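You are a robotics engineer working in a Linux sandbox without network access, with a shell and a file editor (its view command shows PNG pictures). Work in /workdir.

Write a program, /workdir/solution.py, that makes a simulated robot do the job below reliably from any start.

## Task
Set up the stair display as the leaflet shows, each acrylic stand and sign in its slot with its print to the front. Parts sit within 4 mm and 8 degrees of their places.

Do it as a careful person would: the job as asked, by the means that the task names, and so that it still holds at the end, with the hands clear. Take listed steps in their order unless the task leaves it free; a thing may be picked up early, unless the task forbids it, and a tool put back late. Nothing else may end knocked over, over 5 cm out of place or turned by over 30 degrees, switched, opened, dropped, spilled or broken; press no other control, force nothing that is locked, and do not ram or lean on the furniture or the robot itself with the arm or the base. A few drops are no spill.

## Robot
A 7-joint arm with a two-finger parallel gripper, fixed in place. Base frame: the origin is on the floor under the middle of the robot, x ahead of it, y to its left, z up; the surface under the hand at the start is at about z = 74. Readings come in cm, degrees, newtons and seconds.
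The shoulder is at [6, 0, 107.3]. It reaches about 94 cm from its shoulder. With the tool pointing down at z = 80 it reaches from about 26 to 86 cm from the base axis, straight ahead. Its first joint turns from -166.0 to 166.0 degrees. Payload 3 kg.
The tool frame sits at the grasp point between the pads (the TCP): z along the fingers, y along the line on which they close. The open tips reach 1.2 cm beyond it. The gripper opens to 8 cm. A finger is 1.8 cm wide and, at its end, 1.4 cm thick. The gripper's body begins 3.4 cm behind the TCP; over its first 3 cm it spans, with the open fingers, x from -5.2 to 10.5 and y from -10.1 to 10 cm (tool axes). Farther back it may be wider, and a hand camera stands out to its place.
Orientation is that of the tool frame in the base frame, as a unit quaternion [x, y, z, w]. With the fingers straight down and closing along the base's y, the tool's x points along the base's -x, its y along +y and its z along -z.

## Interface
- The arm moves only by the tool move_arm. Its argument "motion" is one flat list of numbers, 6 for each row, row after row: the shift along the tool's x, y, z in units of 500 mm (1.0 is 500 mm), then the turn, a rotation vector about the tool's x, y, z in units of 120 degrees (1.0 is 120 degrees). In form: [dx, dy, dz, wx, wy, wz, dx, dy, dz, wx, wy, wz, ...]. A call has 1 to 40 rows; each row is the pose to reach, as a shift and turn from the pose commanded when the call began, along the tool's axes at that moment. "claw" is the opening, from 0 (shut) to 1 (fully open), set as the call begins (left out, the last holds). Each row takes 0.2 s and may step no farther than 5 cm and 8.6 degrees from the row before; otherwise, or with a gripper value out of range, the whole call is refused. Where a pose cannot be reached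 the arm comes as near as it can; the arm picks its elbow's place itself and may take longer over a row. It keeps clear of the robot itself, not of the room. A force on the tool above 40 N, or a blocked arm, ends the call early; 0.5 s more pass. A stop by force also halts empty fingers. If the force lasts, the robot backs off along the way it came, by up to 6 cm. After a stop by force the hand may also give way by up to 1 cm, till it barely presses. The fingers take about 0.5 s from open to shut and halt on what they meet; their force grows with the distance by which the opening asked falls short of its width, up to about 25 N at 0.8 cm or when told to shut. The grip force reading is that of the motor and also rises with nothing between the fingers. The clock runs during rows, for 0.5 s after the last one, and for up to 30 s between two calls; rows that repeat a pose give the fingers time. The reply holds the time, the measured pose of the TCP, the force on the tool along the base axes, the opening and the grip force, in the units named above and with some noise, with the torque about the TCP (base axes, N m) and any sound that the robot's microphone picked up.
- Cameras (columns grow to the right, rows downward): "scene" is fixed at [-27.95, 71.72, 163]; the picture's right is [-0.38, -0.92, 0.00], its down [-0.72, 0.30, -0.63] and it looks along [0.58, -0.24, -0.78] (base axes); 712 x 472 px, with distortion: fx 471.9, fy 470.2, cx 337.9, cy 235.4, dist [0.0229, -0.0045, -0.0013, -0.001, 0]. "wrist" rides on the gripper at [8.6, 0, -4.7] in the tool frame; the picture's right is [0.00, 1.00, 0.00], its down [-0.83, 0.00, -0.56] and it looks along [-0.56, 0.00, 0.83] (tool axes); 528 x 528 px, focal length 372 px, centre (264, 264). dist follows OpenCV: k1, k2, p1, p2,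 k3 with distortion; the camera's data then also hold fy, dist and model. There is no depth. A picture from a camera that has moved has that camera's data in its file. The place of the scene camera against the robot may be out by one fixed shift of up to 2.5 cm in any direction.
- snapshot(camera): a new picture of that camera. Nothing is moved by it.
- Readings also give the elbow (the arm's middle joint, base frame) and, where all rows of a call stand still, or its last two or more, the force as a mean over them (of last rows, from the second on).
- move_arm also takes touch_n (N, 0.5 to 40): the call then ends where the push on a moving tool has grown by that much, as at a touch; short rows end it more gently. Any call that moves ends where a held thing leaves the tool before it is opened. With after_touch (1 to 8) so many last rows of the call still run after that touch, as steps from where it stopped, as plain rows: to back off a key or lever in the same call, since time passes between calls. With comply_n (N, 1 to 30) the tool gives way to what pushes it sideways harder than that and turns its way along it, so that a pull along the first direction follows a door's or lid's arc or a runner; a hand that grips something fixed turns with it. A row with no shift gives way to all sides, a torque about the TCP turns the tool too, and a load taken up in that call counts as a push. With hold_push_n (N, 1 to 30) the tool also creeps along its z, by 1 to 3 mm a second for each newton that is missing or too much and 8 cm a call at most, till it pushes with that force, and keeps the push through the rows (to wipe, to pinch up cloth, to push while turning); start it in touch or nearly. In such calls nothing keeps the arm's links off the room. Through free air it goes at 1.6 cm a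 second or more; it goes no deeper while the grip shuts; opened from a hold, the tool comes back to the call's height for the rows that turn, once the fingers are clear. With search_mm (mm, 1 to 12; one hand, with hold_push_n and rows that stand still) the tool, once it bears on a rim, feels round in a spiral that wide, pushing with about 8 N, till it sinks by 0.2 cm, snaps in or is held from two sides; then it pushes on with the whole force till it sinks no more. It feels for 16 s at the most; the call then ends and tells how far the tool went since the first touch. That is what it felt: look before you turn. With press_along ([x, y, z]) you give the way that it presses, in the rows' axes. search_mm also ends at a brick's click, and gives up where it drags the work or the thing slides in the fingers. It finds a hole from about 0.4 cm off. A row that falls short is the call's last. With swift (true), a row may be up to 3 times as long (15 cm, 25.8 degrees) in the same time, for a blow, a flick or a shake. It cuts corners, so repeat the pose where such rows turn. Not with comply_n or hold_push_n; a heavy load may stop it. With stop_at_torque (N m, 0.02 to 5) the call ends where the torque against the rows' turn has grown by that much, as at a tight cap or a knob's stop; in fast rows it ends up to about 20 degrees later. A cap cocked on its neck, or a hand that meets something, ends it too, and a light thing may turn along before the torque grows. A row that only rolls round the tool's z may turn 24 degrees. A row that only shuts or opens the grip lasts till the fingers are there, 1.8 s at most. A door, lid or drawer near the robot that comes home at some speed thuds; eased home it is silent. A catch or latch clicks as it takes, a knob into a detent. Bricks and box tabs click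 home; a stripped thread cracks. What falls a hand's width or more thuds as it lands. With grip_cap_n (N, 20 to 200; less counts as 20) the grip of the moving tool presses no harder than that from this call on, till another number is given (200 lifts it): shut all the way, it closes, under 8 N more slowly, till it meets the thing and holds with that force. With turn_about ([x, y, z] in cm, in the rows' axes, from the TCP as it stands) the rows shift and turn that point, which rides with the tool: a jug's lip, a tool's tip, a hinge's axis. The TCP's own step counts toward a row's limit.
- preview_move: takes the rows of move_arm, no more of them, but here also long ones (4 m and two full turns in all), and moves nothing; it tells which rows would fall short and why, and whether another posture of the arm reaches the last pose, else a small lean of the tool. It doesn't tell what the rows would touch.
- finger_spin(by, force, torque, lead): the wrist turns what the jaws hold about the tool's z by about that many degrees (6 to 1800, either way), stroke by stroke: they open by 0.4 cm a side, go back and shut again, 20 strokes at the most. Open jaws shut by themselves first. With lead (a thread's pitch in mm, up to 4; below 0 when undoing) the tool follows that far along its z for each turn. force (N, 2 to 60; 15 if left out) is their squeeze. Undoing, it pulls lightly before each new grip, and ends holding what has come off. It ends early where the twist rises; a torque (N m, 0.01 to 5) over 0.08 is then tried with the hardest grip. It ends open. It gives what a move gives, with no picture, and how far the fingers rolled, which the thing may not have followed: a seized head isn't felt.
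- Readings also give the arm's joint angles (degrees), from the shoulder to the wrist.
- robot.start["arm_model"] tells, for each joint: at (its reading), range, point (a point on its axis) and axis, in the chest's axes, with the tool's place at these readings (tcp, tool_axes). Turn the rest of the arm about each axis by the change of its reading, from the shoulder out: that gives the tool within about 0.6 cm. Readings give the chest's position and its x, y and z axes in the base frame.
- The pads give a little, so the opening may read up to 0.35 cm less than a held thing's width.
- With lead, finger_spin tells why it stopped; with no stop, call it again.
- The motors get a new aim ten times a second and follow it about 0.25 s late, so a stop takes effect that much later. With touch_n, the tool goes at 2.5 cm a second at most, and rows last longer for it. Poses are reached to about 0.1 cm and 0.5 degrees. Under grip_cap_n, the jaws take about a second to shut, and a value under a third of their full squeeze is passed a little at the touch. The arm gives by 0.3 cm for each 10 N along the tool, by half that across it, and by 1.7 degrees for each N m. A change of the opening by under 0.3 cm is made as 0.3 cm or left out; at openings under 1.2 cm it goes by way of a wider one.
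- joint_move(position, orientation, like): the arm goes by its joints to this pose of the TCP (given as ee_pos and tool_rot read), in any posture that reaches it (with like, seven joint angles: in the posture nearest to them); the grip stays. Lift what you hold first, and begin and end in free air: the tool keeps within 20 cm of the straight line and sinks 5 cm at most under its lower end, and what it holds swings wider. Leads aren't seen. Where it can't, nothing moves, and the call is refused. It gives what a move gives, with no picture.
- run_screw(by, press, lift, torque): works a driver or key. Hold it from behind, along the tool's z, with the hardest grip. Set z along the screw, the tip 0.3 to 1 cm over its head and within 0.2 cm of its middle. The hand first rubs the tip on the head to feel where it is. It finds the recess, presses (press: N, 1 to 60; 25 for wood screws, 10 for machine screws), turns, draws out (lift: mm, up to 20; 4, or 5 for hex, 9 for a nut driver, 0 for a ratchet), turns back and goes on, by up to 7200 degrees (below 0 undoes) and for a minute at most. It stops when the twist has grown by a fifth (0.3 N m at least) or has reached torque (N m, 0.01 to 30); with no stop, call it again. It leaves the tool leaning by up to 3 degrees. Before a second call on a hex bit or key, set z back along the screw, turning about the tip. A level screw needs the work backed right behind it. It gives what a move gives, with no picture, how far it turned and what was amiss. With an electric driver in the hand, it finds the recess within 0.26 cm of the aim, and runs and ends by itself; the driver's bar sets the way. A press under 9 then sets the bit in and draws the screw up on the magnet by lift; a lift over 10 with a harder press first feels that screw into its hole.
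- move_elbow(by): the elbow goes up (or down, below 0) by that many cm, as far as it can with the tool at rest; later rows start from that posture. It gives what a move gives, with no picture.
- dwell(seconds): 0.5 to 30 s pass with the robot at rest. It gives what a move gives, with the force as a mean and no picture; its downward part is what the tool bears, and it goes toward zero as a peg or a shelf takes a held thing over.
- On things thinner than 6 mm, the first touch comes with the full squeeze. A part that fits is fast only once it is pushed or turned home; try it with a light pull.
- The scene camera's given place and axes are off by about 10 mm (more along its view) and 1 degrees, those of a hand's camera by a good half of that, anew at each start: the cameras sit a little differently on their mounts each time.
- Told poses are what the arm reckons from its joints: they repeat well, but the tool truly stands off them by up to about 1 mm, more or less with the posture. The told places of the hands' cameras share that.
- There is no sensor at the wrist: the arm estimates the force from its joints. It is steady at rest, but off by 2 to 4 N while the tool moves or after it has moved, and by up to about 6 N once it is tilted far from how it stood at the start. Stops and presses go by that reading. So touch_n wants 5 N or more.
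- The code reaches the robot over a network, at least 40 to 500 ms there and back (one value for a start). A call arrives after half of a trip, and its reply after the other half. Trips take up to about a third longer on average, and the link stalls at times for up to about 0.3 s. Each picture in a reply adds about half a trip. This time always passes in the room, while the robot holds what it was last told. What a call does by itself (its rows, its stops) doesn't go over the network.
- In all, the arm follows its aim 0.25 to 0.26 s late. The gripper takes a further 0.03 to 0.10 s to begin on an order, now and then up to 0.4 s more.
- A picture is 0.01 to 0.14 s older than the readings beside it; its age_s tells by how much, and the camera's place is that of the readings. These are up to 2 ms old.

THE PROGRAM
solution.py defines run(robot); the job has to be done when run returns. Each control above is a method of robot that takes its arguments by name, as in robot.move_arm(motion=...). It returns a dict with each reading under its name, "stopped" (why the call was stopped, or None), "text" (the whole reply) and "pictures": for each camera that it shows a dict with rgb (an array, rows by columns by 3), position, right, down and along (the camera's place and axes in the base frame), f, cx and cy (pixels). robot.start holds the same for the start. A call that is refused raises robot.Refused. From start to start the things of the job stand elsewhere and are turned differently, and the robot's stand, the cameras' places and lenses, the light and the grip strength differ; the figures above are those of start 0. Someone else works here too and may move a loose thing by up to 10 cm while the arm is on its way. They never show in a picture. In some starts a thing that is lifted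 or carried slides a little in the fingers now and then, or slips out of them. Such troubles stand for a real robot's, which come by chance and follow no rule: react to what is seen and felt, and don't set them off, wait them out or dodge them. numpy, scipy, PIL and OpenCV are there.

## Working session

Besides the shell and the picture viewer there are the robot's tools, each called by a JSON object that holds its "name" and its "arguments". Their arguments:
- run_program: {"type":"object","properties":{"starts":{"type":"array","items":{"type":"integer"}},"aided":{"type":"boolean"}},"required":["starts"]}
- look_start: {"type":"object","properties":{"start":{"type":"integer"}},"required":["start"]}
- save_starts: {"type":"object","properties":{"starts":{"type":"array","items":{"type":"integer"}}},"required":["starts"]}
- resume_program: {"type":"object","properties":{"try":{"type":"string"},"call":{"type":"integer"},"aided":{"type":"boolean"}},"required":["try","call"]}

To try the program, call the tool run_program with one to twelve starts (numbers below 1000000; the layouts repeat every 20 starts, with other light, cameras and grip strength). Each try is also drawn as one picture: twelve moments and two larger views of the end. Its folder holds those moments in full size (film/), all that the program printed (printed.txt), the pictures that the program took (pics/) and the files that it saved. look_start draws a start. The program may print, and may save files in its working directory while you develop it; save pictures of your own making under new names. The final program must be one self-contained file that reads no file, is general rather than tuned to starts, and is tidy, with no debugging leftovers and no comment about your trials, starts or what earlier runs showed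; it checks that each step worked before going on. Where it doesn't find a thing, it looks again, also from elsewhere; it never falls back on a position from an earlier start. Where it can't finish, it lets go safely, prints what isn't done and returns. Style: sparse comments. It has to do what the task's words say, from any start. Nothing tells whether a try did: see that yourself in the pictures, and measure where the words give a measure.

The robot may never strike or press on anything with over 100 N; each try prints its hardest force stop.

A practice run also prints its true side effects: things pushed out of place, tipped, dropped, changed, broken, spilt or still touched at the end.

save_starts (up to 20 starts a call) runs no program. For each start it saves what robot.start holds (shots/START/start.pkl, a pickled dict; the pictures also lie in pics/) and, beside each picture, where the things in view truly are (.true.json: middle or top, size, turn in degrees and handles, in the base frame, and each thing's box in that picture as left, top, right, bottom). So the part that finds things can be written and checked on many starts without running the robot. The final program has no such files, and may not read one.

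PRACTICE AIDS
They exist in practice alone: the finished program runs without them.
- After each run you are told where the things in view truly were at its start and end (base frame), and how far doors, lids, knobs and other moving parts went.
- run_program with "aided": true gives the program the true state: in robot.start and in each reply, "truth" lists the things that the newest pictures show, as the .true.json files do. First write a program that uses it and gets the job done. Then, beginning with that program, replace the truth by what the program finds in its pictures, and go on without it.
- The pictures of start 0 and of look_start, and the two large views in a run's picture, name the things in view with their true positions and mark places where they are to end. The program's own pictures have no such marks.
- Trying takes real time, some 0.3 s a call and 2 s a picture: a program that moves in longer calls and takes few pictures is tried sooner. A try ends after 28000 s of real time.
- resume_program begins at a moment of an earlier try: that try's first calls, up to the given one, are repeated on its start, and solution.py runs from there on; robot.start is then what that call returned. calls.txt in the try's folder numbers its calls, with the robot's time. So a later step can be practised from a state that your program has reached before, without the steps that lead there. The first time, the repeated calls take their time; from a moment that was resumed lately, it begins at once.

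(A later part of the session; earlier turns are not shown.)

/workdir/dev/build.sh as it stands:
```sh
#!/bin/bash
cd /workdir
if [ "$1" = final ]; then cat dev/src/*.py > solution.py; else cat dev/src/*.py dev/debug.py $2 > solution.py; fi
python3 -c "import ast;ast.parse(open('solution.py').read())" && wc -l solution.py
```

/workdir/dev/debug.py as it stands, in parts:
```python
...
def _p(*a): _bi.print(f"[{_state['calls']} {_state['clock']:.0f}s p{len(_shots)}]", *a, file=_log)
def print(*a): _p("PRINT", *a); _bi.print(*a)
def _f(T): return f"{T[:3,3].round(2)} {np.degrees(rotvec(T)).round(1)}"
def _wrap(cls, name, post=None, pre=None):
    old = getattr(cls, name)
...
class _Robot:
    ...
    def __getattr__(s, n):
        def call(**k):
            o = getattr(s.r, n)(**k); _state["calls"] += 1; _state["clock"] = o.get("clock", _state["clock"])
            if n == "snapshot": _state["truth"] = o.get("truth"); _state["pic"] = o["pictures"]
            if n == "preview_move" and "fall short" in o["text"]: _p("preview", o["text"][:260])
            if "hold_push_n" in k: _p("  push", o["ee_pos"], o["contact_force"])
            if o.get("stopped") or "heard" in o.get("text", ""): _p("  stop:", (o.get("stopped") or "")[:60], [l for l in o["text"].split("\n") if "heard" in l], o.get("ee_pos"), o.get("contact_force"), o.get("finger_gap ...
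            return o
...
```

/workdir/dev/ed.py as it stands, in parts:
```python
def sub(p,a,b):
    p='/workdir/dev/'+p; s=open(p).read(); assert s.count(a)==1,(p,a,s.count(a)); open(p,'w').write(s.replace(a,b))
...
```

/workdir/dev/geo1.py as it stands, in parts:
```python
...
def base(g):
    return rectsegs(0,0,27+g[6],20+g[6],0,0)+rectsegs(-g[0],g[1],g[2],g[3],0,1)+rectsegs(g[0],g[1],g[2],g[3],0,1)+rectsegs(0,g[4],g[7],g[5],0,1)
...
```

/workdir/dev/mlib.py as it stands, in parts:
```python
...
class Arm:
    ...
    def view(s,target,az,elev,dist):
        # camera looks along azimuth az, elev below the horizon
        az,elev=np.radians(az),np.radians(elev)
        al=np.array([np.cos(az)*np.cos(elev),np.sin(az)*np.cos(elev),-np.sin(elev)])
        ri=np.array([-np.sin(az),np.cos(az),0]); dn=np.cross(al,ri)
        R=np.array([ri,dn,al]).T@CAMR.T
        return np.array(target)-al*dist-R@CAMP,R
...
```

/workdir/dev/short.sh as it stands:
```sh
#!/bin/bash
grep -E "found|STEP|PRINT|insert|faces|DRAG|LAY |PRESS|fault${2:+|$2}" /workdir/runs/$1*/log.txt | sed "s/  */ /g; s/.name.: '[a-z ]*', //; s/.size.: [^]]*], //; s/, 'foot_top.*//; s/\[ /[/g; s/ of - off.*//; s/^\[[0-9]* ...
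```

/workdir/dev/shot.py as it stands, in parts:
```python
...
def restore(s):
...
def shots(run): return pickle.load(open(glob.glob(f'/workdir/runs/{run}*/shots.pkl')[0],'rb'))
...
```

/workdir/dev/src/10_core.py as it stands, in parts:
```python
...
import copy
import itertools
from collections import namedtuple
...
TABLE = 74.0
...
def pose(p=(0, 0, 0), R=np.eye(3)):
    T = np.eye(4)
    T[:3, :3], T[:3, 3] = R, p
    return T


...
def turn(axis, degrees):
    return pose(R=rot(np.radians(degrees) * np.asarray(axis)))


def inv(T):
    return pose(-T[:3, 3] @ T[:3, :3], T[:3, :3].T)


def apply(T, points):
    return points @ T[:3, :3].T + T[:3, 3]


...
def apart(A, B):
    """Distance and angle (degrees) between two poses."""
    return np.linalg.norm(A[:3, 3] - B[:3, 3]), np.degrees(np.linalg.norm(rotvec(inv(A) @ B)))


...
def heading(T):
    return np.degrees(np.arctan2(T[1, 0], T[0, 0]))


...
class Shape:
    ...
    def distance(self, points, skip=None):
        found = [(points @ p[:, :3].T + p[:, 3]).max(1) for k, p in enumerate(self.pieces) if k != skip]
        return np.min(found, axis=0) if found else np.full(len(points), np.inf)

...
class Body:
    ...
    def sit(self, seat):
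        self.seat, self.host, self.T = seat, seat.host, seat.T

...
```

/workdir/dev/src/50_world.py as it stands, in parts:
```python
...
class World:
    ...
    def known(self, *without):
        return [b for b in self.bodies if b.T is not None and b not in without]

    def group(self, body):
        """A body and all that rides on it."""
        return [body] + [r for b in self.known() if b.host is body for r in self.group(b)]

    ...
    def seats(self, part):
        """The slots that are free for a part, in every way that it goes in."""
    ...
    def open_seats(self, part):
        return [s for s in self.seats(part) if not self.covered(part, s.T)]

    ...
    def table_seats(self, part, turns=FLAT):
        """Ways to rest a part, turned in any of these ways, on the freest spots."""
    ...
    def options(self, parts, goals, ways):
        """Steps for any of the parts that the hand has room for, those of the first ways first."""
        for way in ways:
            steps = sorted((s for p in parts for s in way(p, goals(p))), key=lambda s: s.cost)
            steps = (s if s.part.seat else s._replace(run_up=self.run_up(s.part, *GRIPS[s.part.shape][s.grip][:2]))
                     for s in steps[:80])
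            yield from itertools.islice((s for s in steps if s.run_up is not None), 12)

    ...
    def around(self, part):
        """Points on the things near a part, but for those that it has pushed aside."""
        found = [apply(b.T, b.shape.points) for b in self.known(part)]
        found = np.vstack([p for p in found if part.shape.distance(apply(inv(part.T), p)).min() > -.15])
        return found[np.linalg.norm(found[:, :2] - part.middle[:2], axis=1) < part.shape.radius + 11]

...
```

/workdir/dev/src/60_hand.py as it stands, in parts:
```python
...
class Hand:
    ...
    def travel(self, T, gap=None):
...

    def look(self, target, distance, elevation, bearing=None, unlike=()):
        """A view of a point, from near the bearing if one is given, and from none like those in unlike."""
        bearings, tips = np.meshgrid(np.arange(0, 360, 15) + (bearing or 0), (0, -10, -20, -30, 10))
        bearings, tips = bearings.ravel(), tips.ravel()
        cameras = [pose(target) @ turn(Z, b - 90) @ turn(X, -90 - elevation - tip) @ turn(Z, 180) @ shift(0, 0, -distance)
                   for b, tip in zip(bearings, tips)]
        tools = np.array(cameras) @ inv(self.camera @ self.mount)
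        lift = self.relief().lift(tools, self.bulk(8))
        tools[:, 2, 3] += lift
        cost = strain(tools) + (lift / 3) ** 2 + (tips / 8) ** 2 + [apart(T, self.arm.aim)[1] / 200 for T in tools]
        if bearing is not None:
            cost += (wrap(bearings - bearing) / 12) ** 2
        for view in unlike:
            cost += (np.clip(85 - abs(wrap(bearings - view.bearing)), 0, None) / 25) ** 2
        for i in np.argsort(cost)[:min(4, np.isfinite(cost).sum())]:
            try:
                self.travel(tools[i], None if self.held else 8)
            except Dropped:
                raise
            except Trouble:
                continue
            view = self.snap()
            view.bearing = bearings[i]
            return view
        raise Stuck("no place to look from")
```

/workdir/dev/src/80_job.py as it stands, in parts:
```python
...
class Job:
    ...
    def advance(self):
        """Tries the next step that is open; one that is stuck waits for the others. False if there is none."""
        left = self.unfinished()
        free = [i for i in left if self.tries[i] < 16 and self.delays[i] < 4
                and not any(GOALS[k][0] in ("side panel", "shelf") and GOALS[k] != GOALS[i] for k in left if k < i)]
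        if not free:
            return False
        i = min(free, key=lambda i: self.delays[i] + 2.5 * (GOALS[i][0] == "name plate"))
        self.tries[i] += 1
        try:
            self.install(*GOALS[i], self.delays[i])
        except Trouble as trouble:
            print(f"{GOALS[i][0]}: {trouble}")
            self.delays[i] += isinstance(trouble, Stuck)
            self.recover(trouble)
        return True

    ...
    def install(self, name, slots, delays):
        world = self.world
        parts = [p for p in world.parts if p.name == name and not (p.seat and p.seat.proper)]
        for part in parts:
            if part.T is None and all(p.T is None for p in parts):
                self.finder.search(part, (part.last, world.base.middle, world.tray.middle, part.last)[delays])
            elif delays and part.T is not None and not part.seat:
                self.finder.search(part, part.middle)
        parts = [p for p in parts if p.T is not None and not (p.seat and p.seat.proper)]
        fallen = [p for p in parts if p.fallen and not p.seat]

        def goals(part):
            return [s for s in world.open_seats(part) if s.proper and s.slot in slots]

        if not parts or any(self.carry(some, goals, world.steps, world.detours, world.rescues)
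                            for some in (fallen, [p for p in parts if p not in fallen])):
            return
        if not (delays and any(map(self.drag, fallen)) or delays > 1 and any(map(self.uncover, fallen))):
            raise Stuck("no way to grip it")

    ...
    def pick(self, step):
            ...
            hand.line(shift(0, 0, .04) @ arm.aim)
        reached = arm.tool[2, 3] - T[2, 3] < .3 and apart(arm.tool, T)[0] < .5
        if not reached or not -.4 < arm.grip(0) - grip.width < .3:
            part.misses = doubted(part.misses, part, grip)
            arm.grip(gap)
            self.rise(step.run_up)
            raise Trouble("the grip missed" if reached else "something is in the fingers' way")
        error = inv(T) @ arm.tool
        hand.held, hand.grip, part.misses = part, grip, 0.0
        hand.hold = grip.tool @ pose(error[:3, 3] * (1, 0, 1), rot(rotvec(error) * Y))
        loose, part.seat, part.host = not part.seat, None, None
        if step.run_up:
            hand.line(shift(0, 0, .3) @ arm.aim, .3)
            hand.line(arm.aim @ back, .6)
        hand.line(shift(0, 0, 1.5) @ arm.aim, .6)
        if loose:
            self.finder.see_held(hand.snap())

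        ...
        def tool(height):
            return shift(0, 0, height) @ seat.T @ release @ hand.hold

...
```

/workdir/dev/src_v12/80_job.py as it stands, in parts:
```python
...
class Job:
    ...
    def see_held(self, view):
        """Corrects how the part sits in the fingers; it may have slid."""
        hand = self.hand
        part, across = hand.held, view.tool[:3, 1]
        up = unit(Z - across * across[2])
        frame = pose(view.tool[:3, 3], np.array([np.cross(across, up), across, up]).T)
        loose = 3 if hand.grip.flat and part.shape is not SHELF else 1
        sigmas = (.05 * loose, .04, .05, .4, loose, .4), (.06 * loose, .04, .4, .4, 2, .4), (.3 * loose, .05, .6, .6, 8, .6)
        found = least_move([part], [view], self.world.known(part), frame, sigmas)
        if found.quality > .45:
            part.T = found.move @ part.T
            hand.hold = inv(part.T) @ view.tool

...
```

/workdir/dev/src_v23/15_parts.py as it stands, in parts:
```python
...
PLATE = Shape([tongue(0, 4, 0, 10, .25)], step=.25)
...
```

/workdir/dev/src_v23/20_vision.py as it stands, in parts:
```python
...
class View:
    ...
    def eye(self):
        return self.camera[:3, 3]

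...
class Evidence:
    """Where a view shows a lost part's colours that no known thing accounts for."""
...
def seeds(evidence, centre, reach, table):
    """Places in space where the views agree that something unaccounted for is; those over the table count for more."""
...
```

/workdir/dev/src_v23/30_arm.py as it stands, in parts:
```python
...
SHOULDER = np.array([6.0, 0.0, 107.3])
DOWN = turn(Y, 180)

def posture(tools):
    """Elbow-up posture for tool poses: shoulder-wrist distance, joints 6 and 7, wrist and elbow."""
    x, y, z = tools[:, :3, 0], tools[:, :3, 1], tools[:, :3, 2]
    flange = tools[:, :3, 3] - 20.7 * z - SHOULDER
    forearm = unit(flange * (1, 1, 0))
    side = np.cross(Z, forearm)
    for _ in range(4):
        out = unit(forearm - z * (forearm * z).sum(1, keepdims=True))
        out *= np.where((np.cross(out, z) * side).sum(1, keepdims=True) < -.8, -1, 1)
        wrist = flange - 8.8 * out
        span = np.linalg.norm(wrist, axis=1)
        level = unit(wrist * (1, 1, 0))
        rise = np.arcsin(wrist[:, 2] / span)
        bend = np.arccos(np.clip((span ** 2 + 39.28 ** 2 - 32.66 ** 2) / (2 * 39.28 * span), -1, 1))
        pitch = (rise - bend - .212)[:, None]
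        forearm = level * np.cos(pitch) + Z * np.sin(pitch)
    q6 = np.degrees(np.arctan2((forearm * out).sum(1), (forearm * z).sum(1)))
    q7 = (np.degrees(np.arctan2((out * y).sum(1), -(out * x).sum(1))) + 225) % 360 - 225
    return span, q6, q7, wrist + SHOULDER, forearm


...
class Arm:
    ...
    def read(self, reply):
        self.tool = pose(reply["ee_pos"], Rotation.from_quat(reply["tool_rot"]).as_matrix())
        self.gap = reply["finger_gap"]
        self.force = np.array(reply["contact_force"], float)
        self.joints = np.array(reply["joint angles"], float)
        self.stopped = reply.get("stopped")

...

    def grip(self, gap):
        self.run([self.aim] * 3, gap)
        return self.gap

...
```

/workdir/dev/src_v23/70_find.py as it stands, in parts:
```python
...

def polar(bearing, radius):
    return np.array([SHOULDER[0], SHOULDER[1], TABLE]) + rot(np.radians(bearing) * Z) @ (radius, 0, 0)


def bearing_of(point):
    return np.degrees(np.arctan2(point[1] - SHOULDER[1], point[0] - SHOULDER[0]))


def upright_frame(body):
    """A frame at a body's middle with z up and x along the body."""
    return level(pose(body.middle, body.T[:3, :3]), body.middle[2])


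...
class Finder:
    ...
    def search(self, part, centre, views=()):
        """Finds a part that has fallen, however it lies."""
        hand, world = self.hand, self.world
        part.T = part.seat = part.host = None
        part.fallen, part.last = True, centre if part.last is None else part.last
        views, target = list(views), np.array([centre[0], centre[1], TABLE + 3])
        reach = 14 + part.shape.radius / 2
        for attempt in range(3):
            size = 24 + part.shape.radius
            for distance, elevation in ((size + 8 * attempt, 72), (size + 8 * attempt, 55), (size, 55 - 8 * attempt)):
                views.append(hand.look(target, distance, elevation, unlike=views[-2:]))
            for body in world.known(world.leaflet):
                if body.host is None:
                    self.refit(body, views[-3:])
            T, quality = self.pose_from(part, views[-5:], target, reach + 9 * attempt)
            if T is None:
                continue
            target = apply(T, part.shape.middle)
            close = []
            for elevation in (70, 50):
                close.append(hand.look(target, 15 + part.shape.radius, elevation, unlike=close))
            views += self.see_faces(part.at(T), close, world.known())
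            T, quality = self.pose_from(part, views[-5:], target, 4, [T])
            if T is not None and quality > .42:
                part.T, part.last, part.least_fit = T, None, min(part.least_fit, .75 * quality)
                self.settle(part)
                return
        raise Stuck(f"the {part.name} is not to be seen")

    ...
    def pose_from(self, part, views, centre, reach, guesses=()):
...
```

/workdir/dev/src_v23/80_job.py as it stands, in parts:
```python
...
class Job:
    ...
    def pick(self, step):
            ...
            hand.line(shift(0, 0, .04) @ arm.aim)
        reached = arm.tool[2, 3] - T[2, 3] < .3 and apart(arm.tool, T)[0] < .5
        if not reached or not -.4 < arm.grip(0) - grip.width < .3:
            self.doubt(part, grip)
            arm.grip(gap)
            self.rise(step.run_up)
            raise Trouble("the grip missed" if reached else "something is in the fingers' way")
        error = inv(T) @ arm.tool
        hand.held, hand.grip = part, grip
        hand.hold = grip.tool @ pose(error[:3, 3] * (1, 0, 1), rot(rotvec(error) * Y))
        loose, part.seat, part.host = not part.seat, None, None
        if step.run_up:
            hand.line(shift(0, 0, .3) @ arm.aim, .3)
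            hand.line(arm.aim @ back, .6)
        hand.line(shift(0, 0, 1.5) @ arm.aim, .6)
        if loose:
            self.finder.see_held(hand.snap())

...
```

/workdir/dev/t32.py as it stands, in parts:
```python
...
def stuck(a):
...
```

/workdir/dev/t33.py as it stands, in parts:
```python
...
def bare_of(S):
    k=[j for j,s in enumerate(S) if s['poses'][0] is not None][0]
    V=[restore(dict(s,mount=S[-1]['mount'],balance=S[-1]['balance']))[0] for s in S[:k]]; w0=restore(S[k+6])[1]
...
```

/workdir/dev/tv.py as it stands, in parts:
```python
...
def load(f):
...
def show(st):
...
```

```bash
cd /workdir/dev; python3 - <<'E'
exec(open('ed.py').read())
sub('src/50_world.py','''        """Points on the things near a part, but for those that it has pushed aside."""
        found = [apply(b.T, b.shape.points) for b in self.known(part)]
        found = np.vstack([p for p in found if part.shape.distance(apply(inv(part.T), p)).min() > -.15])
''','''        """Points on the things near a part, but for those that it touches or has pushed aside."""
        found = [apply(b.T, b.shape.points) for b in self.known(part)]
        found = np.vstack([p[d > .2] for p in found for d in [part.shape.distance(apply(inv(part.T), p))] if d.min() > -.15])
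''')
E
cd ..; dev/build.sh; cat > dev/t46.py <<'E'
exec(open('/workdir/dev/t32.py').read())
w,part=stuck('038_start828:161:frog')
goals=lambda p:[s for s in w.open_seats(p) if s.proper]
for s in itertools.islice(w.options([part],goals,(w.steps,w.detours)),3): print(show(s),s.run_up)
part.sit(goals(part)[0])
for s in itertools.islice(w.options([w.plate],goals,(w.steps,w.detours)),3): print(show(s),s.run_up)
E
python3 dev/t46.py; grep -v "fit " runs/038_start832/log.txt | grep -A14 "p200\] LAY done" | cut -c1-330; python3 dev/shot.py 038_start832 a 65,66,67,68,69,70 .66 3
```

```text
2173 solution.py
frog c5.6 w0.5 tcp[0.  5.9 0. ] tilt10/4 ('shelf', 0, 0) rel0.5/4 0
frog c5.6 w0.5 tcp[0.  5.9 0. ] tilt10/4 ('shelf', 0, 0) rel0.5/4 0
frog c5.7 w0.5 tcp[-1.2  5.7  0. ] tilt31/30 ('shelf', 0, 0) rel0.5/4 0
[615 1395s p200] LAY done
[615 1395s p200] SEARCH star [ 50.9 -45.   74.2]
[621 1407s p203] pose_from star [ 50.96 -45.02  74.27] [ -0.5   0.3 -44.9] 0.87
[629 1422s p203] PRINT star: no place to look from
[630 1422s p203] STEP name plate c7.6 w0.5 tcp[0. 4. 0.] tilt0/7 -> front True rel0.8/7 up0 
[636 1439s p204]   picked gap 0.4 q [-152.  -61.  127.   91.   56.   57. -133.]
[638 1445s p205]   held truth-est [ 0.04 -0.01  0.  ] tilt 7
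[638 1445s p205]   held name plate True q0.60 n90 [-0.   -0.01 -0.01] [ 0.3 -0.  -0.1]
[641 1449s p206]   held truth-est [ 0.04 -0.01  0.  ] tilt 7
[641 1449s p206]   held name plate True q0.66 n90 [ 0.   -0.    0.01] [-0.2  0.  -0. ]
[643 1454s p206]   insert True left 0.04 of - off [ 0.04 -0.02] [ 2.1 -0.2 -1.9]
[646 1457s p207] SEARCH star [ 50.9 -45.   74.2]
[652 1471s p210] pose_from star [ 50.97 -45.    74.31] [ -0.3  -0.1 -44.7] 0.86
[660 1485s p210] PRINT star: no place to look from
[660 1485s p210] INSPECTTraceback (most recent call last):
  File "/workdir/dev/t46.py", line 6, in <module>
    for s in itertools.islice(w.options([w.plate],goals,(w.steps,w.detours)),3): print(show(s),s.run_up)
             ~~~~~~~~~~~~~~~~^^^^^^^^^^^^^^^^^^^^^^^^^^^^^^^^^^^^^^^^^^^^^^^^^^
  File "src", line 1182, in options
  File "src", line 1182, in <genexpr>
  File "src", line 1133, in steps
  File "src", line 1125, in takes
ValueError: matmul: Input operand 0 does not have enough dimensions (has 0, gufunc core with signature (n?,k),(k,m?)->(n?,m?) requires 1)
```

View /workdir/v/a.png

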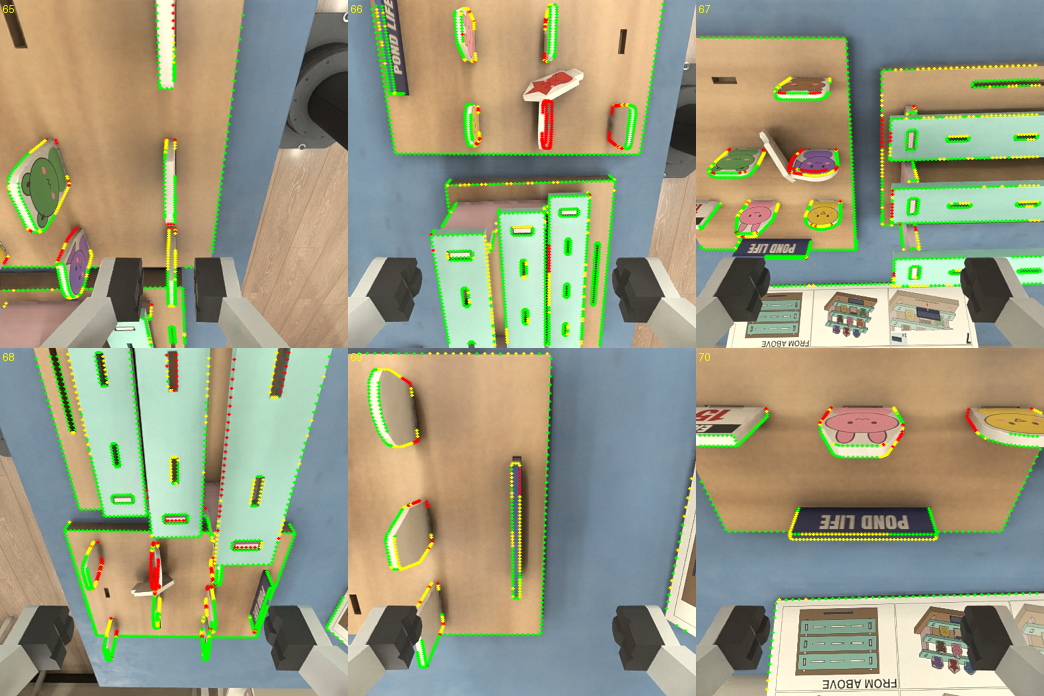

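```bash
cd /workdir; sed -n '/^class Evidence/,$p' dev/src/20_vision.py
```

```text
class Evidence:
    """Where a view shows a lost part's colours that no known thing accounts for."""

    def __init__(self, view, paints, others):
        self.view = view
        size = view.rgb.shape[0] // 3
        rays = view.rays(np.mgrid[:size, :size].reshape(2, -1).T[:, ::-1] * 3 + 1.0)
        self.depth, alike = np.full(len(rays), 999.0), np.zeros(len(rays), bool)
        for body in (*others, *view.hand):
            depth = view.depth(body, rays)
            pair = {body.paints[0], paints[0]}
            alike = np.where(depth < self.depth, body in view.hand or len(pair) == 1 or pair == {"pink", "navy"}, alike)
            self.depth = np.minimum(self.depth, depth)
        self.depth = self.depth.reshape(size, size)
        like = likeness(cv2.resize(view.rgb, (size, size), interpolation=cv2.INTER_AREA), paints)
        self.value = np.where(maximum_filter(alike.reshape(size, size), 3), np.minimum(like - .45, 0), like - .45)

    def at(self, points, value=None):
        c = self.view.local(points)
        pixels = self.view.f * c[..., :2] / np.maximum(c[..., 2:], .1) + self.view.centre
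        u, v = np.moveaxis(np.clip(pixels / 3, 0, len(self.depth) - 1).astype(int), -1, 0)
        seen = self.view.within(pixels) & (c[..., 2] < self.depth[v, u] + .6)
        return (self.value if value is None else value)[v, u] * seen


def seeds(evidence, centre, reach, table):
    """Places in space where the views agree that something unaccounted for is; those over the table count for more."""
    grid = np.mgrid[-reach:reach:.6, -reach:reach:.6, .3:15:.6].reshape(3, -1).T + (*centre[:2], TABLE)
    votes = np.array([e.at(grid, cv2.GaussianBlur(np.maximum(e.value, 0), (0, 0), 3)) for e in evidence])
    votes = np.sqrt(votes).sum(0) - .5 * np.sqrt(votes).max(0)
    votes *= (votes > .25) * np.where(cKDTree(table).query(grid[:, :2], distance_upper_bound=9)[0] > 9, .4, 1)
    found = []
    while len(found) < 3 and votes.any():
        found.append(grid[votes.argmax()])
        votes[np.linalg.norm(grid - found[-1], axis=1) < 5] = 0
    return found


def silhouette_search(shape, evidence, place, levels):
    """Poses near a place in which a shape covers most evidence, by a random search from flat and from leaning poses."""
    random = np.random.default_rng(1)
    points, normals = shape.skin[:, 0] - shape.middle, shape.skin[:, 1]

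    def value(p, R):
        world, facing = points @ R.transpose(0, 2, 1) + p[:, None], normals @ R.transpose(0, 2, 1)
        total = sum((e.at(world) * np.maximum(facing @ unit(e.view.eye - p)[..., None], 0)[..., 0]).mean(1)
                    for e in evidence)
        return total - .1 * np.maximum(TABLE - .1 - world[..., 2].min(1), 0)

    n = 3000
    R = Rotation.random(n, random).as_matrix()
    R[::2] = Rotation.from_euler("yz", np.c_[np.pi * random.integers(2, size=n), 7 * random.random(n)][::2]).as_matrix()
    p = place - np.einsum("nij,nj->ni", R, .6 * points[random.integers(len(points), size=n)])
    p[::2, 2] = levels[abs(p[::2, 2:] + random.normal(size=(n // 2, 1)) - levels).argmin(1)] + np.ptp(shape.corners[:, 2]) / 2
    best = value(p, R)
    for keep, width in [(120, 1), (120, .8), (60, .7), (60, .5), (40, .5), (40, .35), (30, .3), (30, .2), (30, .15), (30, .1)]:
        order = np.argsort(-best)[:keep]
        p, R, best = p[order], R[order], best[order]
        spin = random.normal(size=(keep * 25, 3)) * width * (1.2 / shape.radius + .1)
        step = random.normal(size=(keep * 25, 3)) * width * .8
        spin[::2, :2] = step[::2, 2] = 0
        q, Q = np.repeat(p, 25, 0) + step, Rotation.from_rotvec(spin).as_matrix() @ np.repeat(R, 25, 0)
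        tried = value(q, Q).reshape(keep, 25)
        pick, better = tried.argmax(1) + 25 * np.arange(keep), tried.max(1) > best
        p[better], R[better], best[better] = q[pick][better], Q[pick][better], tried.max(1)[better]
    found = []
    for i in np.argsort(-best):
        T = pose(p[i], R[i])
        if best[i] > max(.03, .6 * best.max()) and all(d > 1 or w > 15 for d, w in (apart(T, F) for F in found)):
            found.append(T)
    return [T @ shift(*-shape.middle) for T in found[:5]]


class Chart:
    """The pictures laid flat on a level plane, two cells to the centimetre."""

    def __init__(self, views, z, low, high):
        self.low, self.z = np.asarray(low, float), z
        grid = np.stack(np.meshgrid(*[np.arange(a, b, .5) for a, b in zip(low, high)], [z], indexing="ij"), -1)[:, :, 0]
        self.layers = []
        for view in views:
            pixels = view.project(grid)
            seen = view.within(pixels, 2) & (view.local(grid)[..., 2] > 5)
            rays = view.rays(pixels[seen])
            seen[seen] = np.all([np.isinf(view.depth(b, rays)) for b in view.hand] + [np.ones(len(rays))], axis=0)
            self.layers.append((view.colours(pixels), seen))
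        self.count = sum(seen for _, seen in self.layers)

    def of(self, *paints):
        total = sum(likeness(rgb, paints) * seen for rgb, seen in self.layers)
        return np.float32(total / np.maximum(self.count, 1))

    def without(self, *paints):
        return np.float32(self.count > 0) - self.of(*paints)

    def free_of(self, bodies):
        free = np.ones(self.count.shape, np.float32)
        for body in bodies:
            outline = cv2.convexHull(np.int32(2 * (body.corners[:, :2] - self.low))[:, ::-1].copy())
            cv2.fillConvexPoly(free, outline, 0)
        return free

    def match(self, tests, count, spacing, turns=180):
        """Best poses for a pattern: each test is a map with boxes, and holes in them, where it should be high."""
        u = np.stack(np.mgrid[-26:26.1:.5, -26:26.1:.5], -1)
        best, angle = np.zeros((2, *self.count.shape))
        for a in range(0, turns, 4):
            v = u @ rot(np.radians(a) * Z)[:2, :2]
            value = 1.0
            for image, *boxes in tests:
                inside = [(abs(v - (x, y)) <= (w / 2, h / 2)).all(-1) for w, h, x, y in boxes]
                kernel = np.float32(inside[0] & ~inside[-1] if len(inside) > 1 else inside[0])
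                value = value * cv2.filter2D(image, -1, kernel / kernel.sum(), borderType=cv2.BORDER_CONSTANT)
            angle[value > best] = a
            best = np.maximum(best, value)
        peaks = np.argwhere((best == maximum_filter(best, int(4 * spacing) + 1)) & (best > .25))
        peaks = sorted(map(tuple, peaks), key=lambda c: -best[c])[:count]
        return [shift(*(self.low + .5 * np.array(c)), self.z) @ turn(Z, angle[c]) for c in peaks]

    def blocks(self, shape, inside, outside, count):
        w, d = (shape.high - shape.low)[:2]
        return self.match([(inside, (w, d, 0, 0)), (outside, (w + 2.6, d + 2.6, 0, 0), (w + .6, d + .6, 0, 0))],
                          count, min(3, d / 3))
```

```bash
cd /workdir; python3 - <<'E'
import glob,re,numpy as np
allq=[]
for f in sorted(glob.glob('runs/0[23]*/log.txt')):
    qs=[(l.split(']')[0],[float(x) for x in re.findall(r'-?\d+\.',l.split(' q ')[1])]) for l in open(f) if 'picked gap' in l]
    qs=[(a,q) for a,q in qs if len(q)==7]; allq+=[q for a,q in qs]
    bad=[(a.split()[-1],[int(x) for x in q[:3]]) for a,q in qs if abs(q[2])>55]
    if bad: print(f.split('/')[1],len(qs),len(bad),bad[:4])
allq=np.array(allq); print(len(allq),np.percentile(abs(allq[:,2]),[50,90,99]))
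E
grep -n "joint_move\|like" dev/*.md dev/notes* 2>/dev/null | head -3; head -c 600 runs/038_start832/calls.txt; grep "picked gap" runs/038_start832/log.txt | tail -6
```

```text
026_start701 16 1 [('p63', [-20, 54, 62])]
026_start716 16 14 [('p19', [-89, -39, 135]), ('p23', [-109, -73, 136]), ('p27', [-101, -74, 143]), ('p30', [-144, -41, 126])]
026_start719 15 2 [('p34', [-42, 36, 56]), ('p38', [-28, 38, 56])]
027_start733 25 4 [('p89', [129, -19, -124]), ('p93', [108, -21, -137]), ('p97', [105, -54, -115]), ('p101', [94, -25, -119])]
027_start734 16 5 [('p20', [-62, 65, 58]), ('p24', [-44, 67, 61]), ('p28', [-56, 66, 60]), ('p34', [-150, 56, 70])]
031_start801 55 10 [('p197', [-91, -44, 118]), ('p211', [-73, -37, 142]), ('p229', [-73, -37, 142]), ('p244', [-73, -37, 142])]
032_start801 15 1 [('p67', [-18, 51, 59])]
033_start810 6 1 [('p36', [39, 57, -63])]
033_start813 15 4 [('p54', [119, -60, -142]), ('p63', [119, -62, -141]), ('p79', [118, -66, -135]), ('p83', [103, -54, -96])]
033_start815 8 1 [('p11', [-10, 61, 57])]
035_start819 22 5 [('p11', [40, 64, 60]), ('p20', [33, 63, 63]), ('p39', [39, 52, 56]), ('p45', [44, 63, 56])]
035_start820 22 2 [('p119', [-14, 68, 58]), ('p129', [-15, 70, 63])]
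035_start821 25 6 [('p199', [4, 26, 68]), ('p203', [-16, 47, 56]), ('p285', [-112, -46, 143]), ('p296', [-132, -73, 130])]
037_start827 25 1 [('p63', [80, 47, -56])]
038_start829 23 3 [('p137', [131, -38, -139]), ('p146', [131, -64, -123]), ('p156', [130, -60, -120])]
038_start832 24 5 [('p163', [-93, 71, 72]), ('p170', [-73, 73, 75]), ('p174', [-84, 70, 70]), ('p198', [-140, -41, 133])]
038_start833 22 5 [('p85', [-76, 62, 65]), ('p94', [129, -20, -123]), ('p100', [108, -22, -137]), ('p104', [105, -54, -114])]
1126 [ 19.   48.  140.5]
1 1.5 s move_arm
2 5.2 s move_arm
3 5.5 s snapshot
4 7.9 s move_arm
5 8.1 s snapshot
6 10.6 s move_arm
7 10.8 s snapshot
8 13.3 s move_arm
9 13.6 s snapshot
10 27.3 s move_arm
11 27.6 s snapshot
12 31.6 s move_arm
13 31.9 s snapshot
14 39.3 s move_arm
15 39.5 s snapshot
16 48.5 s move_arm
17 49.5 s move_arm
18 49.7 s snapshot
19 58.9 s move_arm
20 59.1 s snapshot
21 63.4 s move_arm
22 63.7 s snapshot
23 64.4 s preview_move
24 70.8 s move_arm
25 71.1 s snapshot
26 72.5 s move_arm
27 75.5 s move_arm
28 77.0 s move_arm
29 78.5 s move_arm
30 81.0 s move_arm
31 82.6 s move_arm
32 84.3 s move_arm
33[470 1043s p148]   picked gap 4.05 q [-54.  31.  31. 131. -40.  18.  10.]
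[510 1150s p163]   picked gap 4.06 q [-93.  71.  72. 126. -89.  58.  32.]
[533 1196s p170]   picked gap 0.4 q [-73.  73.  75. 111. -79.  70. -56.]
[550 1226s p174]   picked gap 4.7 q [-84.  70.  70. 107. -78.  58.  18.]
[608 1383s p198]   picked gap 4.4 q [-140.  -41.  133.  127.   54.   36.  -77.]
[636 1439s p204]   picked gap 0.4 q [-152.  -61.  127.   91.   56.   57. -133.]
```

```bash
cd /workdir; python3 - <<'E'
import glob,re,numpy as np
T=[];F=[]
for f in sorted(glob.glob('runs/02[5-9]*/log.txt')+glob.glob('runs/03[2-8]*/log.txt')):
    L=open(f).read().split('\n'); 
    if not any("'centre'" in l for l in L): continue
    q=None
    for l in L:
        if 'pose_from' in l: q=float(l.split()[-1])
        if '] found ' in l:
            m=np.array([float(x) for x in re.search(r'found [a-z ]+\[([^\]]*)\]',l).group(1).split()])
            cs=[np.array(eval(c)) for c in re.findall(r"'centre': (\[[^\]]*\])",l)]
            d=min([np.linalg.norm(c-m) for c in cs]+[9])
            (T if d<.5 else F).append((q,f.split('/')[1],l.split(']')[0].split()[-1],l.split('found ')[1].split('[')[0],round(d,1),m.round().tolist()))
print(len(T),sorted(t[0] for t in T)[:25]); 
for x in sorted(F): print(x)
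E
cat dev/t33.py
```

```text
187 [0.46, 0.49, 0.55, 0.55, 0.56, 0.57, 0.57, 0.57, 0.58, 0.58, 0.58, 0.58, 0.59, 0.59, 0.59, 0.6, 0.6, 0.6, 0.6, 0.6, 0.6, 0.61, 0.61, 0.61, 0.61]
(0.42, '038_start832', 'p72', 'star ', 9, [78.0, -16.0, 91.0])
(0.58, '038_start832', 'p191', 'star ', 9, [55.0, 2.0, 76.0])
(0.59, '035_start821', 'p103', 'star ', np.float64(0.9), [45.0, 27.0, 78.0])
# replays every logged search offline: python3 dev/t33.py runglob...
exec(open('/workdir/dev/shot.py').read())
import re,ast
def bare_of(S):
    k=[j for j,s in enumerate(S) if s['poses'][0] is not None][0]
    V=[restore(dict(s,mount=S[-1]['mount'],balance=S[-1]['balance']))[0] for s in S[:k]]; w0=restore(S[k+6])[1]
    chart=Chart(V,TABLE,(-95,-95),(100,95))
    ground = np.maximum(cv2.blur(chart.of("table"), (5, 5)), maximum_filter(1 - chart.free_of(w0.known()), 9))
    inner = cv2.erode(ground, cv2.getStructuringElement(cv2.MORPH_ELLIPSE, (29, 29)))
    return chart.low + 2 * np.argwhere(inner[::4, ::4] > .4)
for d in sorted(sum([glob.glob('/workdir/runs/'+a+'*') for a in sys.argv[1:]],[])):
    if not __import__('os').path.exists(d+'/shots.pkl'): continue
    L=open(d+'/log.txt').read().split('\n'); S=None
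    for j,l in enumerate(L):
        m=re.search(r'p(\d+)\] SEARCH (.*?) \[(.*?)\]',l)
        if not m or not ('slipped' in L[j-1] or 'let go' in L[j-1]): continue
        f=next((x for x in L[j:] if 'found '+m[2] in x),None)
        t=f and re.search(r"'centre': (\[.*?\])",f)
        if not t: continue
        if S is None: S=pickle.load(open(d+'/shots.pkl','rb')); bare=bare_of(S)
        i=int(m[1]); V=[restore(s)[0] for s in S[i:i+3]]; w=restore(S[i+2])[1]; w.bare=bare
        part=[p for p in w.parts if p.name==m[2] and p.T is None][0]; c=np.array([float(x) for x in m[3].split()]); t0=time.time()
        T,q=Finder(None,w).pose_from(part,V,c,14+part.shape.radius/2)
        print(d[-12:],m[2],i,None if T is None else (apply(T,part.shape.middle)-ast.literal_eval(t[1])).round(1),round(q,2),T is not None and (round(heading(T)),re.search(r"'yaw': (.*?),",f)[1],round(print_side(part.at(T),V,w.known()),1)),round(time.time()-t0,1),flush=True)
```

```bash
cd /workdir/dev; python3 - <<'E'
exec(open('ed.py').read())
sub('src/20_vision.py','''            alike = np.where(depth < self.depth, body in view.hand or len(pair) == 1 or pair == {"pink", "navy"}, alike)
''','''            similar = body in view.hand or body.shape is PLATE or len(pair) == 1 or pair == {"pink", "navy"}
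            alike = np.where(depth < self.depth, similar, alike)
''')
sub('src/70_find.py','''        views, target = list(views), np.array([centre[0], centre[1], TABLE + 3])
        reach = 14 + part.shape.radius / 2
        for attempt in range(3):
            size = 24 + part.shape.radius
''','''        views, reach, size = list(views), 14 + part.shape.radius / 2, 24 + part.shape.radius
        for attempt in range(3):
            target = np.array([centre[0], centre[1], TABLE + 3])
''')
sub('src/70_find.py','''            T, quality = self.pose_from(part, views[-5:], target, reach + 9 * attempt)
''','''            T = self.pose_from(part, views[-5:], target, reach + 9 * attempt)[0]
''')
sub('src/70_find.py','''quality > .42:
                part.T, part.last, part.least_fit = T, None, min(part.least_fit, .75 * quality)''','''quality > .45:
                part.T, part.least_fit = T, min(part.least_fit, .75 * quality)''')
sub('src/80_job.py','''        hand.held, hand.grip, part.misses = part, grip, 0.0
''','''        hand.held, hand.grip = part, grip
        part.misses, part.last = 0.0, None
''')
sub('src/80_job.py','''(part.last, world.base.middle, world.tray.middle, part.last)[delays])''','''(world.base.middle, part.last, world.tray.middle)[delays % 3])''')
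sub('src/80_job.py','self.tries[i] < 16 and self.delays[i] < 4','self.tries[i] < 20 and self.delays[i] < 5')
sub('src/80_job.py','''        try:
            self.install(''','''        try:
            self.hand.straighten()
            self.install(''')
s=open('src/70_find.py').read()
a=s.index('def polar('); b=s.index('def upright_frame')
moved=s[a:b]; open('src/70_find.py','w').write(s[:a]+s[b:])
sub('src/30_arm.py','def posture(tools):',moved+'def posture(tools):')
sub('src/30_arm.py','''    def grip(self, gap):''','''    def reposture(self, T, joints):
        try:
            self.read(self.robot.joint_move(position=T[:3, 3].tolist(), like=[float(q) for q in joints],
                                            orientation=Rotation.from_matrix(T[:3, :3]).as_quat().tolist()))
        except self.robot.Refused:
            return
        self.aim = T.copy() if not self.stopped and max(apart(T, self.tool) * np.array([4, 1])) < 1 else self.tool.copy()

    def grip(self, gap):''')
sub('src/60_hand.py','''    def look(self, target, distance, elevation, bearing=None, unlike=()):
        """A view of a point, from near the bearing if one is given, and from none like those in unlike."""
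''','''    def straighten(self):
        """Brings the elbow back over the hand, high above everything, once it has wandered to the side."""
        if abs(self.arm.joints[2]) > 55 and not self.held:
            bearing = bearing_of(self.arm.aim[:3, 3])
            T = pose(polar(bearing, 52) + 42 * Z) @ turn(Z, bearing) @ DOWN
            with contextlib.suppress(Trouble):
                self.travel(T)
            if self.arm.tool[2, 3] > TABLE + 34:
                self.arm.reposture(T, (bearing, 10, 0, 100, 0, 10, 0))

    def look(self, target, distance, elevation, bearing=None, unlike=()):
        """A view of a point, from near the bearing if one is given, and from none like those in unlike."""
        self.straighten()
''')
sub('src/10_core.py','import itertools','import contextlib\nimport itertools')
s=open('debug.py').read()
s=s.replace('''            if "hold_push_n" in k''','''            if n == "joint_move": _p("REPOSTURE", np.round(k["position"], 2), o["ee_pos"], o["joint angles"])
            if "hold_push_n" in k''')
s=s.replace('''def print(*a): _p("PRINT", *a); _bi.print(*a)''','''def print(*a):
    _p("PRINT", *a); _bi.print(*a)
    if a[0] == "Stopped:": _p(_tb.format_exc())''')
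open('debug.py','w').write(s)
E
cd ..; dev/build.sh; python3 dev/t33.py 038_start832;  sed -i 's/828:161:frog/828:167:plate/; s/^for s in itertools.islice(w.options(\[part\].*//; s/^part.sit.*/f=w.stands[6]; f.T=np.eye(4); f.sit(goals(f)[0])/' dev/t46.py; python3 dev/t46.py;  python3 dev/res.py 038_start832 200
```

```text
2198 solution.py
038_start832 side panel 11 [-0.  0.  0.] 0.59 (-91, '-91.0', 9.0) 5.4
038_start832 shelf 49 [ 0.1  0.  -0. ] 0.92 (-92, '-92.0', 9.0) 4.6
038_start832 cat 109 [ 0.2  0.1 -0.1] 0.52 (-91, '-89.0', np.float64(3.0)) 2.9
038_start832 rabbit 127 [-0.  0.  0.] 0.71 (-90, '-90.0', np.float64(1.0)) 2.5
038_start832 frog 148 [-12.5  10.7  11.5] 0.43 (-43, '-90.0', 0.0) 2.4
2207 solution.py
call 615 []Traceback (most recent call last):
  File "/workdir/dev/t46.py", line 2, in <module>
    w,part=stuck('038_start828:167:plate')
           ~~~~~^^^^^^^^^^^^^^^^^^^^^^^^^^
  File "<string>", line 10, in stuck
IndexError: list index out of range
```

```bash
cd /workdir; sed -i 's/828:167:plate/828:154:plate/' dev/t46.py; grep "p15[3-9]\|p16[0-9]" runs/038_start828/log.txt | grep "SEARCH\|found" | cut -c1-60; cat > dev/t46.py <<'E'
exec(open('/workdir/dev/t32.py').read())
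w,part=stuck('038_start828:154:plate')
goals=lambda p:[s for s in w.open_seats(p) if s.proper]
f=w.stands[6]; f.T=np.eye(4); f.sit(goals(f)[0])
for s in itertools.islice(w.options([w.plate],goals,(w.steps,w.detours)),3): print(show(s),s.run_up)
S=shots('038_start832'); w2,_=stuck('038_start832:74:star')
for i,name,c in ((65,'star',(59.9,-2.9,77)),(148,'frog',None)):
    V=[restore(s)[0] for s in S[i:i+3]]; w=restore(S[i+2])[1]; w.bare=w2.bare; part=[p for p in w.parts if p.name==name][0]
    if c is None: continue
    ev=[Evidence(v,part.paints,w.known(part)) for v in V]; print(np.round(seeds(ev,np.array(c),16,w.bare),1))
    T,q=Finder(None,w).pose_from(part,V,np.array(c),16); print(T is not None and apply(T,part.shape.middle),q)
E
python3 dev/t46.py; grep "pose_from frog\|found frog" runs/038_start832/log.txt | cut -c1-150
```

```text
[498 1013s p153] found name plate [70.98 -6.97 74.25] [180. 
[498 1013s p153] SEARCH frog [62.3 20.5 77.9]
[510 1052s p159] found frog [62.3  20.5  77.89] [ 84.8 -62.3
[510 1052s p159] SEARCH name plate [71.  -7.  74.2]
[524 1108s p166] found name plate [70.99 -7.02 74.25] [ 1.8e
[524 1108s p166] SEARCH name plate [71.  -7.  74.2]
[[ 55.9 -12.3  79.1]
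 [ 54.7   0.9  78.5]
 [ 59.5   0.9  82.1]]
[ 57.08421006 -12.3374368   78.08043856] 0.6435419616087146
[481 1066s p151] pose_from frog [45.87 -5.82 89.61] [ -0.1 -72.3  13.8] 0.39
[487 1079s p154] pose_from frog False 0.25
[493 1102s p157] pose_from frog [ 57.54 -16.59  77.89] [ 70.1 -70.2 -68.8] 0.67
[499 1119s p160] pose_from frog [ 57.49 -16.58  77.93] [ 69.7 -70.  -69.2] 0.65
[499 1119s p160] found frog [ 57.5  -16.5   77.89] [ 69.3 -69.4 -69.4] ('tray', 4) [{'name': 'frog acrylic stand', 'centre': [57.5, -16.6, 77.9], 'siz
```

{"name": "resume_program", "arguments": {"try": "038_start832", "call": 615, "aided": true}}

```text
start 832: the program ran to its end; ended at 1529 s after 60 calls; force stops 0; side effects: none; picture: runs/039_start832/film.png
truly, at the start (base frame, cm): display base middle [58.7, 11.8, 75.1], turned -88.0 degrees; stepped side panel middle [74.2, 37.5, 80.6], turned -67.0 degrees; stepped side panel middle [79.7, 39.9, 80.6], turned -67.0 degrees; slotted shelf middle [49.5, 53.9, 74.5], turned 93.0 degrees; slotted shelf middle [56.2, 44.5, 74.5], turned -90.0 degrees; slotted shelf middle [64.3, 48.2, 74.5], turned -91.0 degrees; frog acrylic stand middle [57.5, -16.5, 77.9], turned -90.0 degrees; price sign middle [64.9, -24.5, 77.7], turned -90.0 degrees; bird acrylic stand middle [65.0, -8.5, 77.7], turned -90.0 degrees; cat acrylic stand middle [49.9, -24.5, 78.0], turned -90.0 degrees; rabbit acrylic stand middle [65.0, -16.5, 78.3], turned -90.0 degrees; bear acrylic stand middle [50.0, -8.5, 77.9], turned -90.0 degrees; cloud acrylic stand middle [57.4, -24.5, 77.7], turned -90.0 degrees; star acrylic stand middle [50.0, -16.5, 78.0], turned -90.0 degrees; fish acrylic stand middle [57.5, -8.6, 77.7], turned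 -90.0 degrees; name plate middle [72.3, -16.6, 77.0], turned -90.0 degrees
truly, at the end (base frame, cm): display base middle [58.7, 11.8, 75.1], turned -88.0 degrees; stepped side panel middle [60.2, 1.1, 80.4], turned 2.0 degrees; stepped side panel middle [59.5, 22.7, 80.4], turned 2.0 degrees; slotted shelf middle [54.4, 11.7, 78.3], turned 92.0 degrees; slotted shelf middle [59.7, 11.9, 81.9], turned -88.0 degrees; slotted shelf middle [64.9, 12.1, 85.5], turned 92.0 degrees; frog acrylic stand middle [54.2, 18.1, 80.6], turned -88.0 degrees; price sign middle [54.4, 11.7, 80.5], turned -88.0 degrees; bird acrylic stand middle [54.6, 5.3, 80.5], turned -88.0 degrees; cat acrylic stand middle [59.5, 18.4, 84.4], turned -88.0 degrees; rabbit acrylic stand middle [59.7, 12.0, 84.7], turned -88.0 degrees; bear acrylic stand middle [59.9, 5.6, 84.2], turned -88.0 degrees; cloud acrylic stand middle [64.7, 18.5, 87.7], turned -88.0 degrees; star acrylic stand middle [64.9, 12.2, 88.0], turned -88.0 degrees; fish acrylic stand middle [65.1, 5.7, 87.7], turned -88.0 degrees; name plate middle [50.2, 11.6, 76.8], turned -88.0 degrees
The display is set up.
```

```bash
cd /workdir; dev/short.sh 039_start832 "REPOST|picked|Error|error" | cut -c1-170
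```

```text
p0] REPOSTURE [43.55 -35.97 116. ] [43.59, -35.98, 116.01] [-44.2, -7.5, 0.4, 114.0, 0.2, 73.4, -0.2]
p0] STEP star c14.9 w4.6 tcp[0. 4.6 1.3] tilt45/45 -> (tray, 2) False rel0.0/0 up0 
p2] picked gap 4.39 q [-34. 49. 1. 94. -53. 62. -42.]
p3] insert True left 0.08
p4] REPOSTURE [51.16 -25.78 116. ] [51.15, -25.76, 115.99] [-32.8, -7.4, 2.9, 113.9, 0.4, 73.7, 0.0]
p4] STEP star c0.1 w0.5 tcp[0. 5. 0.] tilt0/0 -> (shelf, 2, 1) True rel0.0/0 up0 
p5] picked gap 0.49 q [-25. 20. -4. 136. 4. 24. -122.]
p7] insert True left 0.05
p8] STEP plate c7.6 w0.5 tcp[0. 4. 0.] tilt0/7 -> front True rel0.8/7 up0 
p9] picked gap 0.4 q [-17. 44. 3. 95. -3. 42. -102.]
p11] insert True left 0.07
p14] PRINT The display is set up.
```

```bash
cd /workdir; dev/build.sh; cat > dev/t47.py <<'E'
# can a part that lies on a free spot be brought to its place, in every layout? python3 dev/t47.py names parity
exec(open('/workdir/dev/t33.py').read().split('for d in sorted')[0])
import os
if not os.path.exists('/tmp/worlds.pkl'):
    W={}
    for d in sorted(glob.glob('/workdir/runs/0[23]*'),reverse=True):
        n=int(d.split('start')[1])%20
        if n in W or not os.path.exists(d+'/log.txt') : continue
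        L=open(d+'/log.txt').read()
        if 'The display is set up' not in L or 'survey mount' not in L or L.count('insert True')<15: continue
        S=pickle.load(open(d+'/shots.pkl','rb')); W[n]=(S[-1],bare_of(S))
    pickle.dump(W,open('/tmp/worlds.pkl','wb'))
W=pickle.load(open('/tmp/worlds.pkl','rb'))
for n in sorted(W):
  if len(sys.argv)>2 and (n%2==int(sys.argv[2]) if len(sys.argv)==3 else str(n) in sys.argv[3:]):
    out=[]
    for name in sys.argv[1].split(','):
        w=restore(W[n][0])[1]; w.bare=W[n][1]; part=[p for p in w.parts if name in p.name][0]; part.seat=part.host=None
        if part is not w.plate: w.plate.sit(next(s for s in w.seats(w.plate) if s.slot=='tray'))
        goals=lambda p:[s for s in w.open_seats(p) if s.proper]
        for flip in (0,180):
            part.T=w.table_seats(part,[turn(Y,flip)])[0].T
            s=next(w.options([part],goals,(w.steps,w.detours)),None); out.append(f"{name}{flip}:{s and round(s.cost)}")
    print(n,round(heading(w.tray.T)-bearing_of(w.tray.middle)),round(np.linalg.norm(apply(w.tray.T,11.75*Y)[:2]-SHOULDER[:2])),*out,flush=True)
E
python3 dev/t47.py plate; (python3 dev/t47.py plate 0 > /tmp/a.txt & python3 dev/t47.py plate 1 > /tmp/b.txt; wait); sort -n /tmp/a.txt /tmp/b.txt
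```

```text
2198 solution.py
0 -70 71 plate0:32 plate180:32
1 -56 64 plate0:31 plate180:31
2 -70 70 plate0:32 plate180:32
3 -70 82 plate0:None plate180:None
4 -70 65 plate0:31 plate180:31
5 -80 71 plate0:40 plate180:40
6 -72 73 plate0:33 plate180:33
7 -77 79 plate0:42 plate180:42
8 -92 75 plate0:None plate180:None
9 -81 69 plate0:None plate180:None
10 -82 71 plate0:39 plate180:39
11 -68 80 plate0:33 plate180:33
12 -73 68 plate0:None plate180:None
13 -71 65 plate0:41 plate180:41
14 -74 71 plate0:40 plate180:40
15 -73 60 plate0:31 plate180:31
16 -89 67 plate0:None plate180:None
18 -65 78 plate0:33 plate180:33
19 -51 66 plate0:31 plate180:31
```

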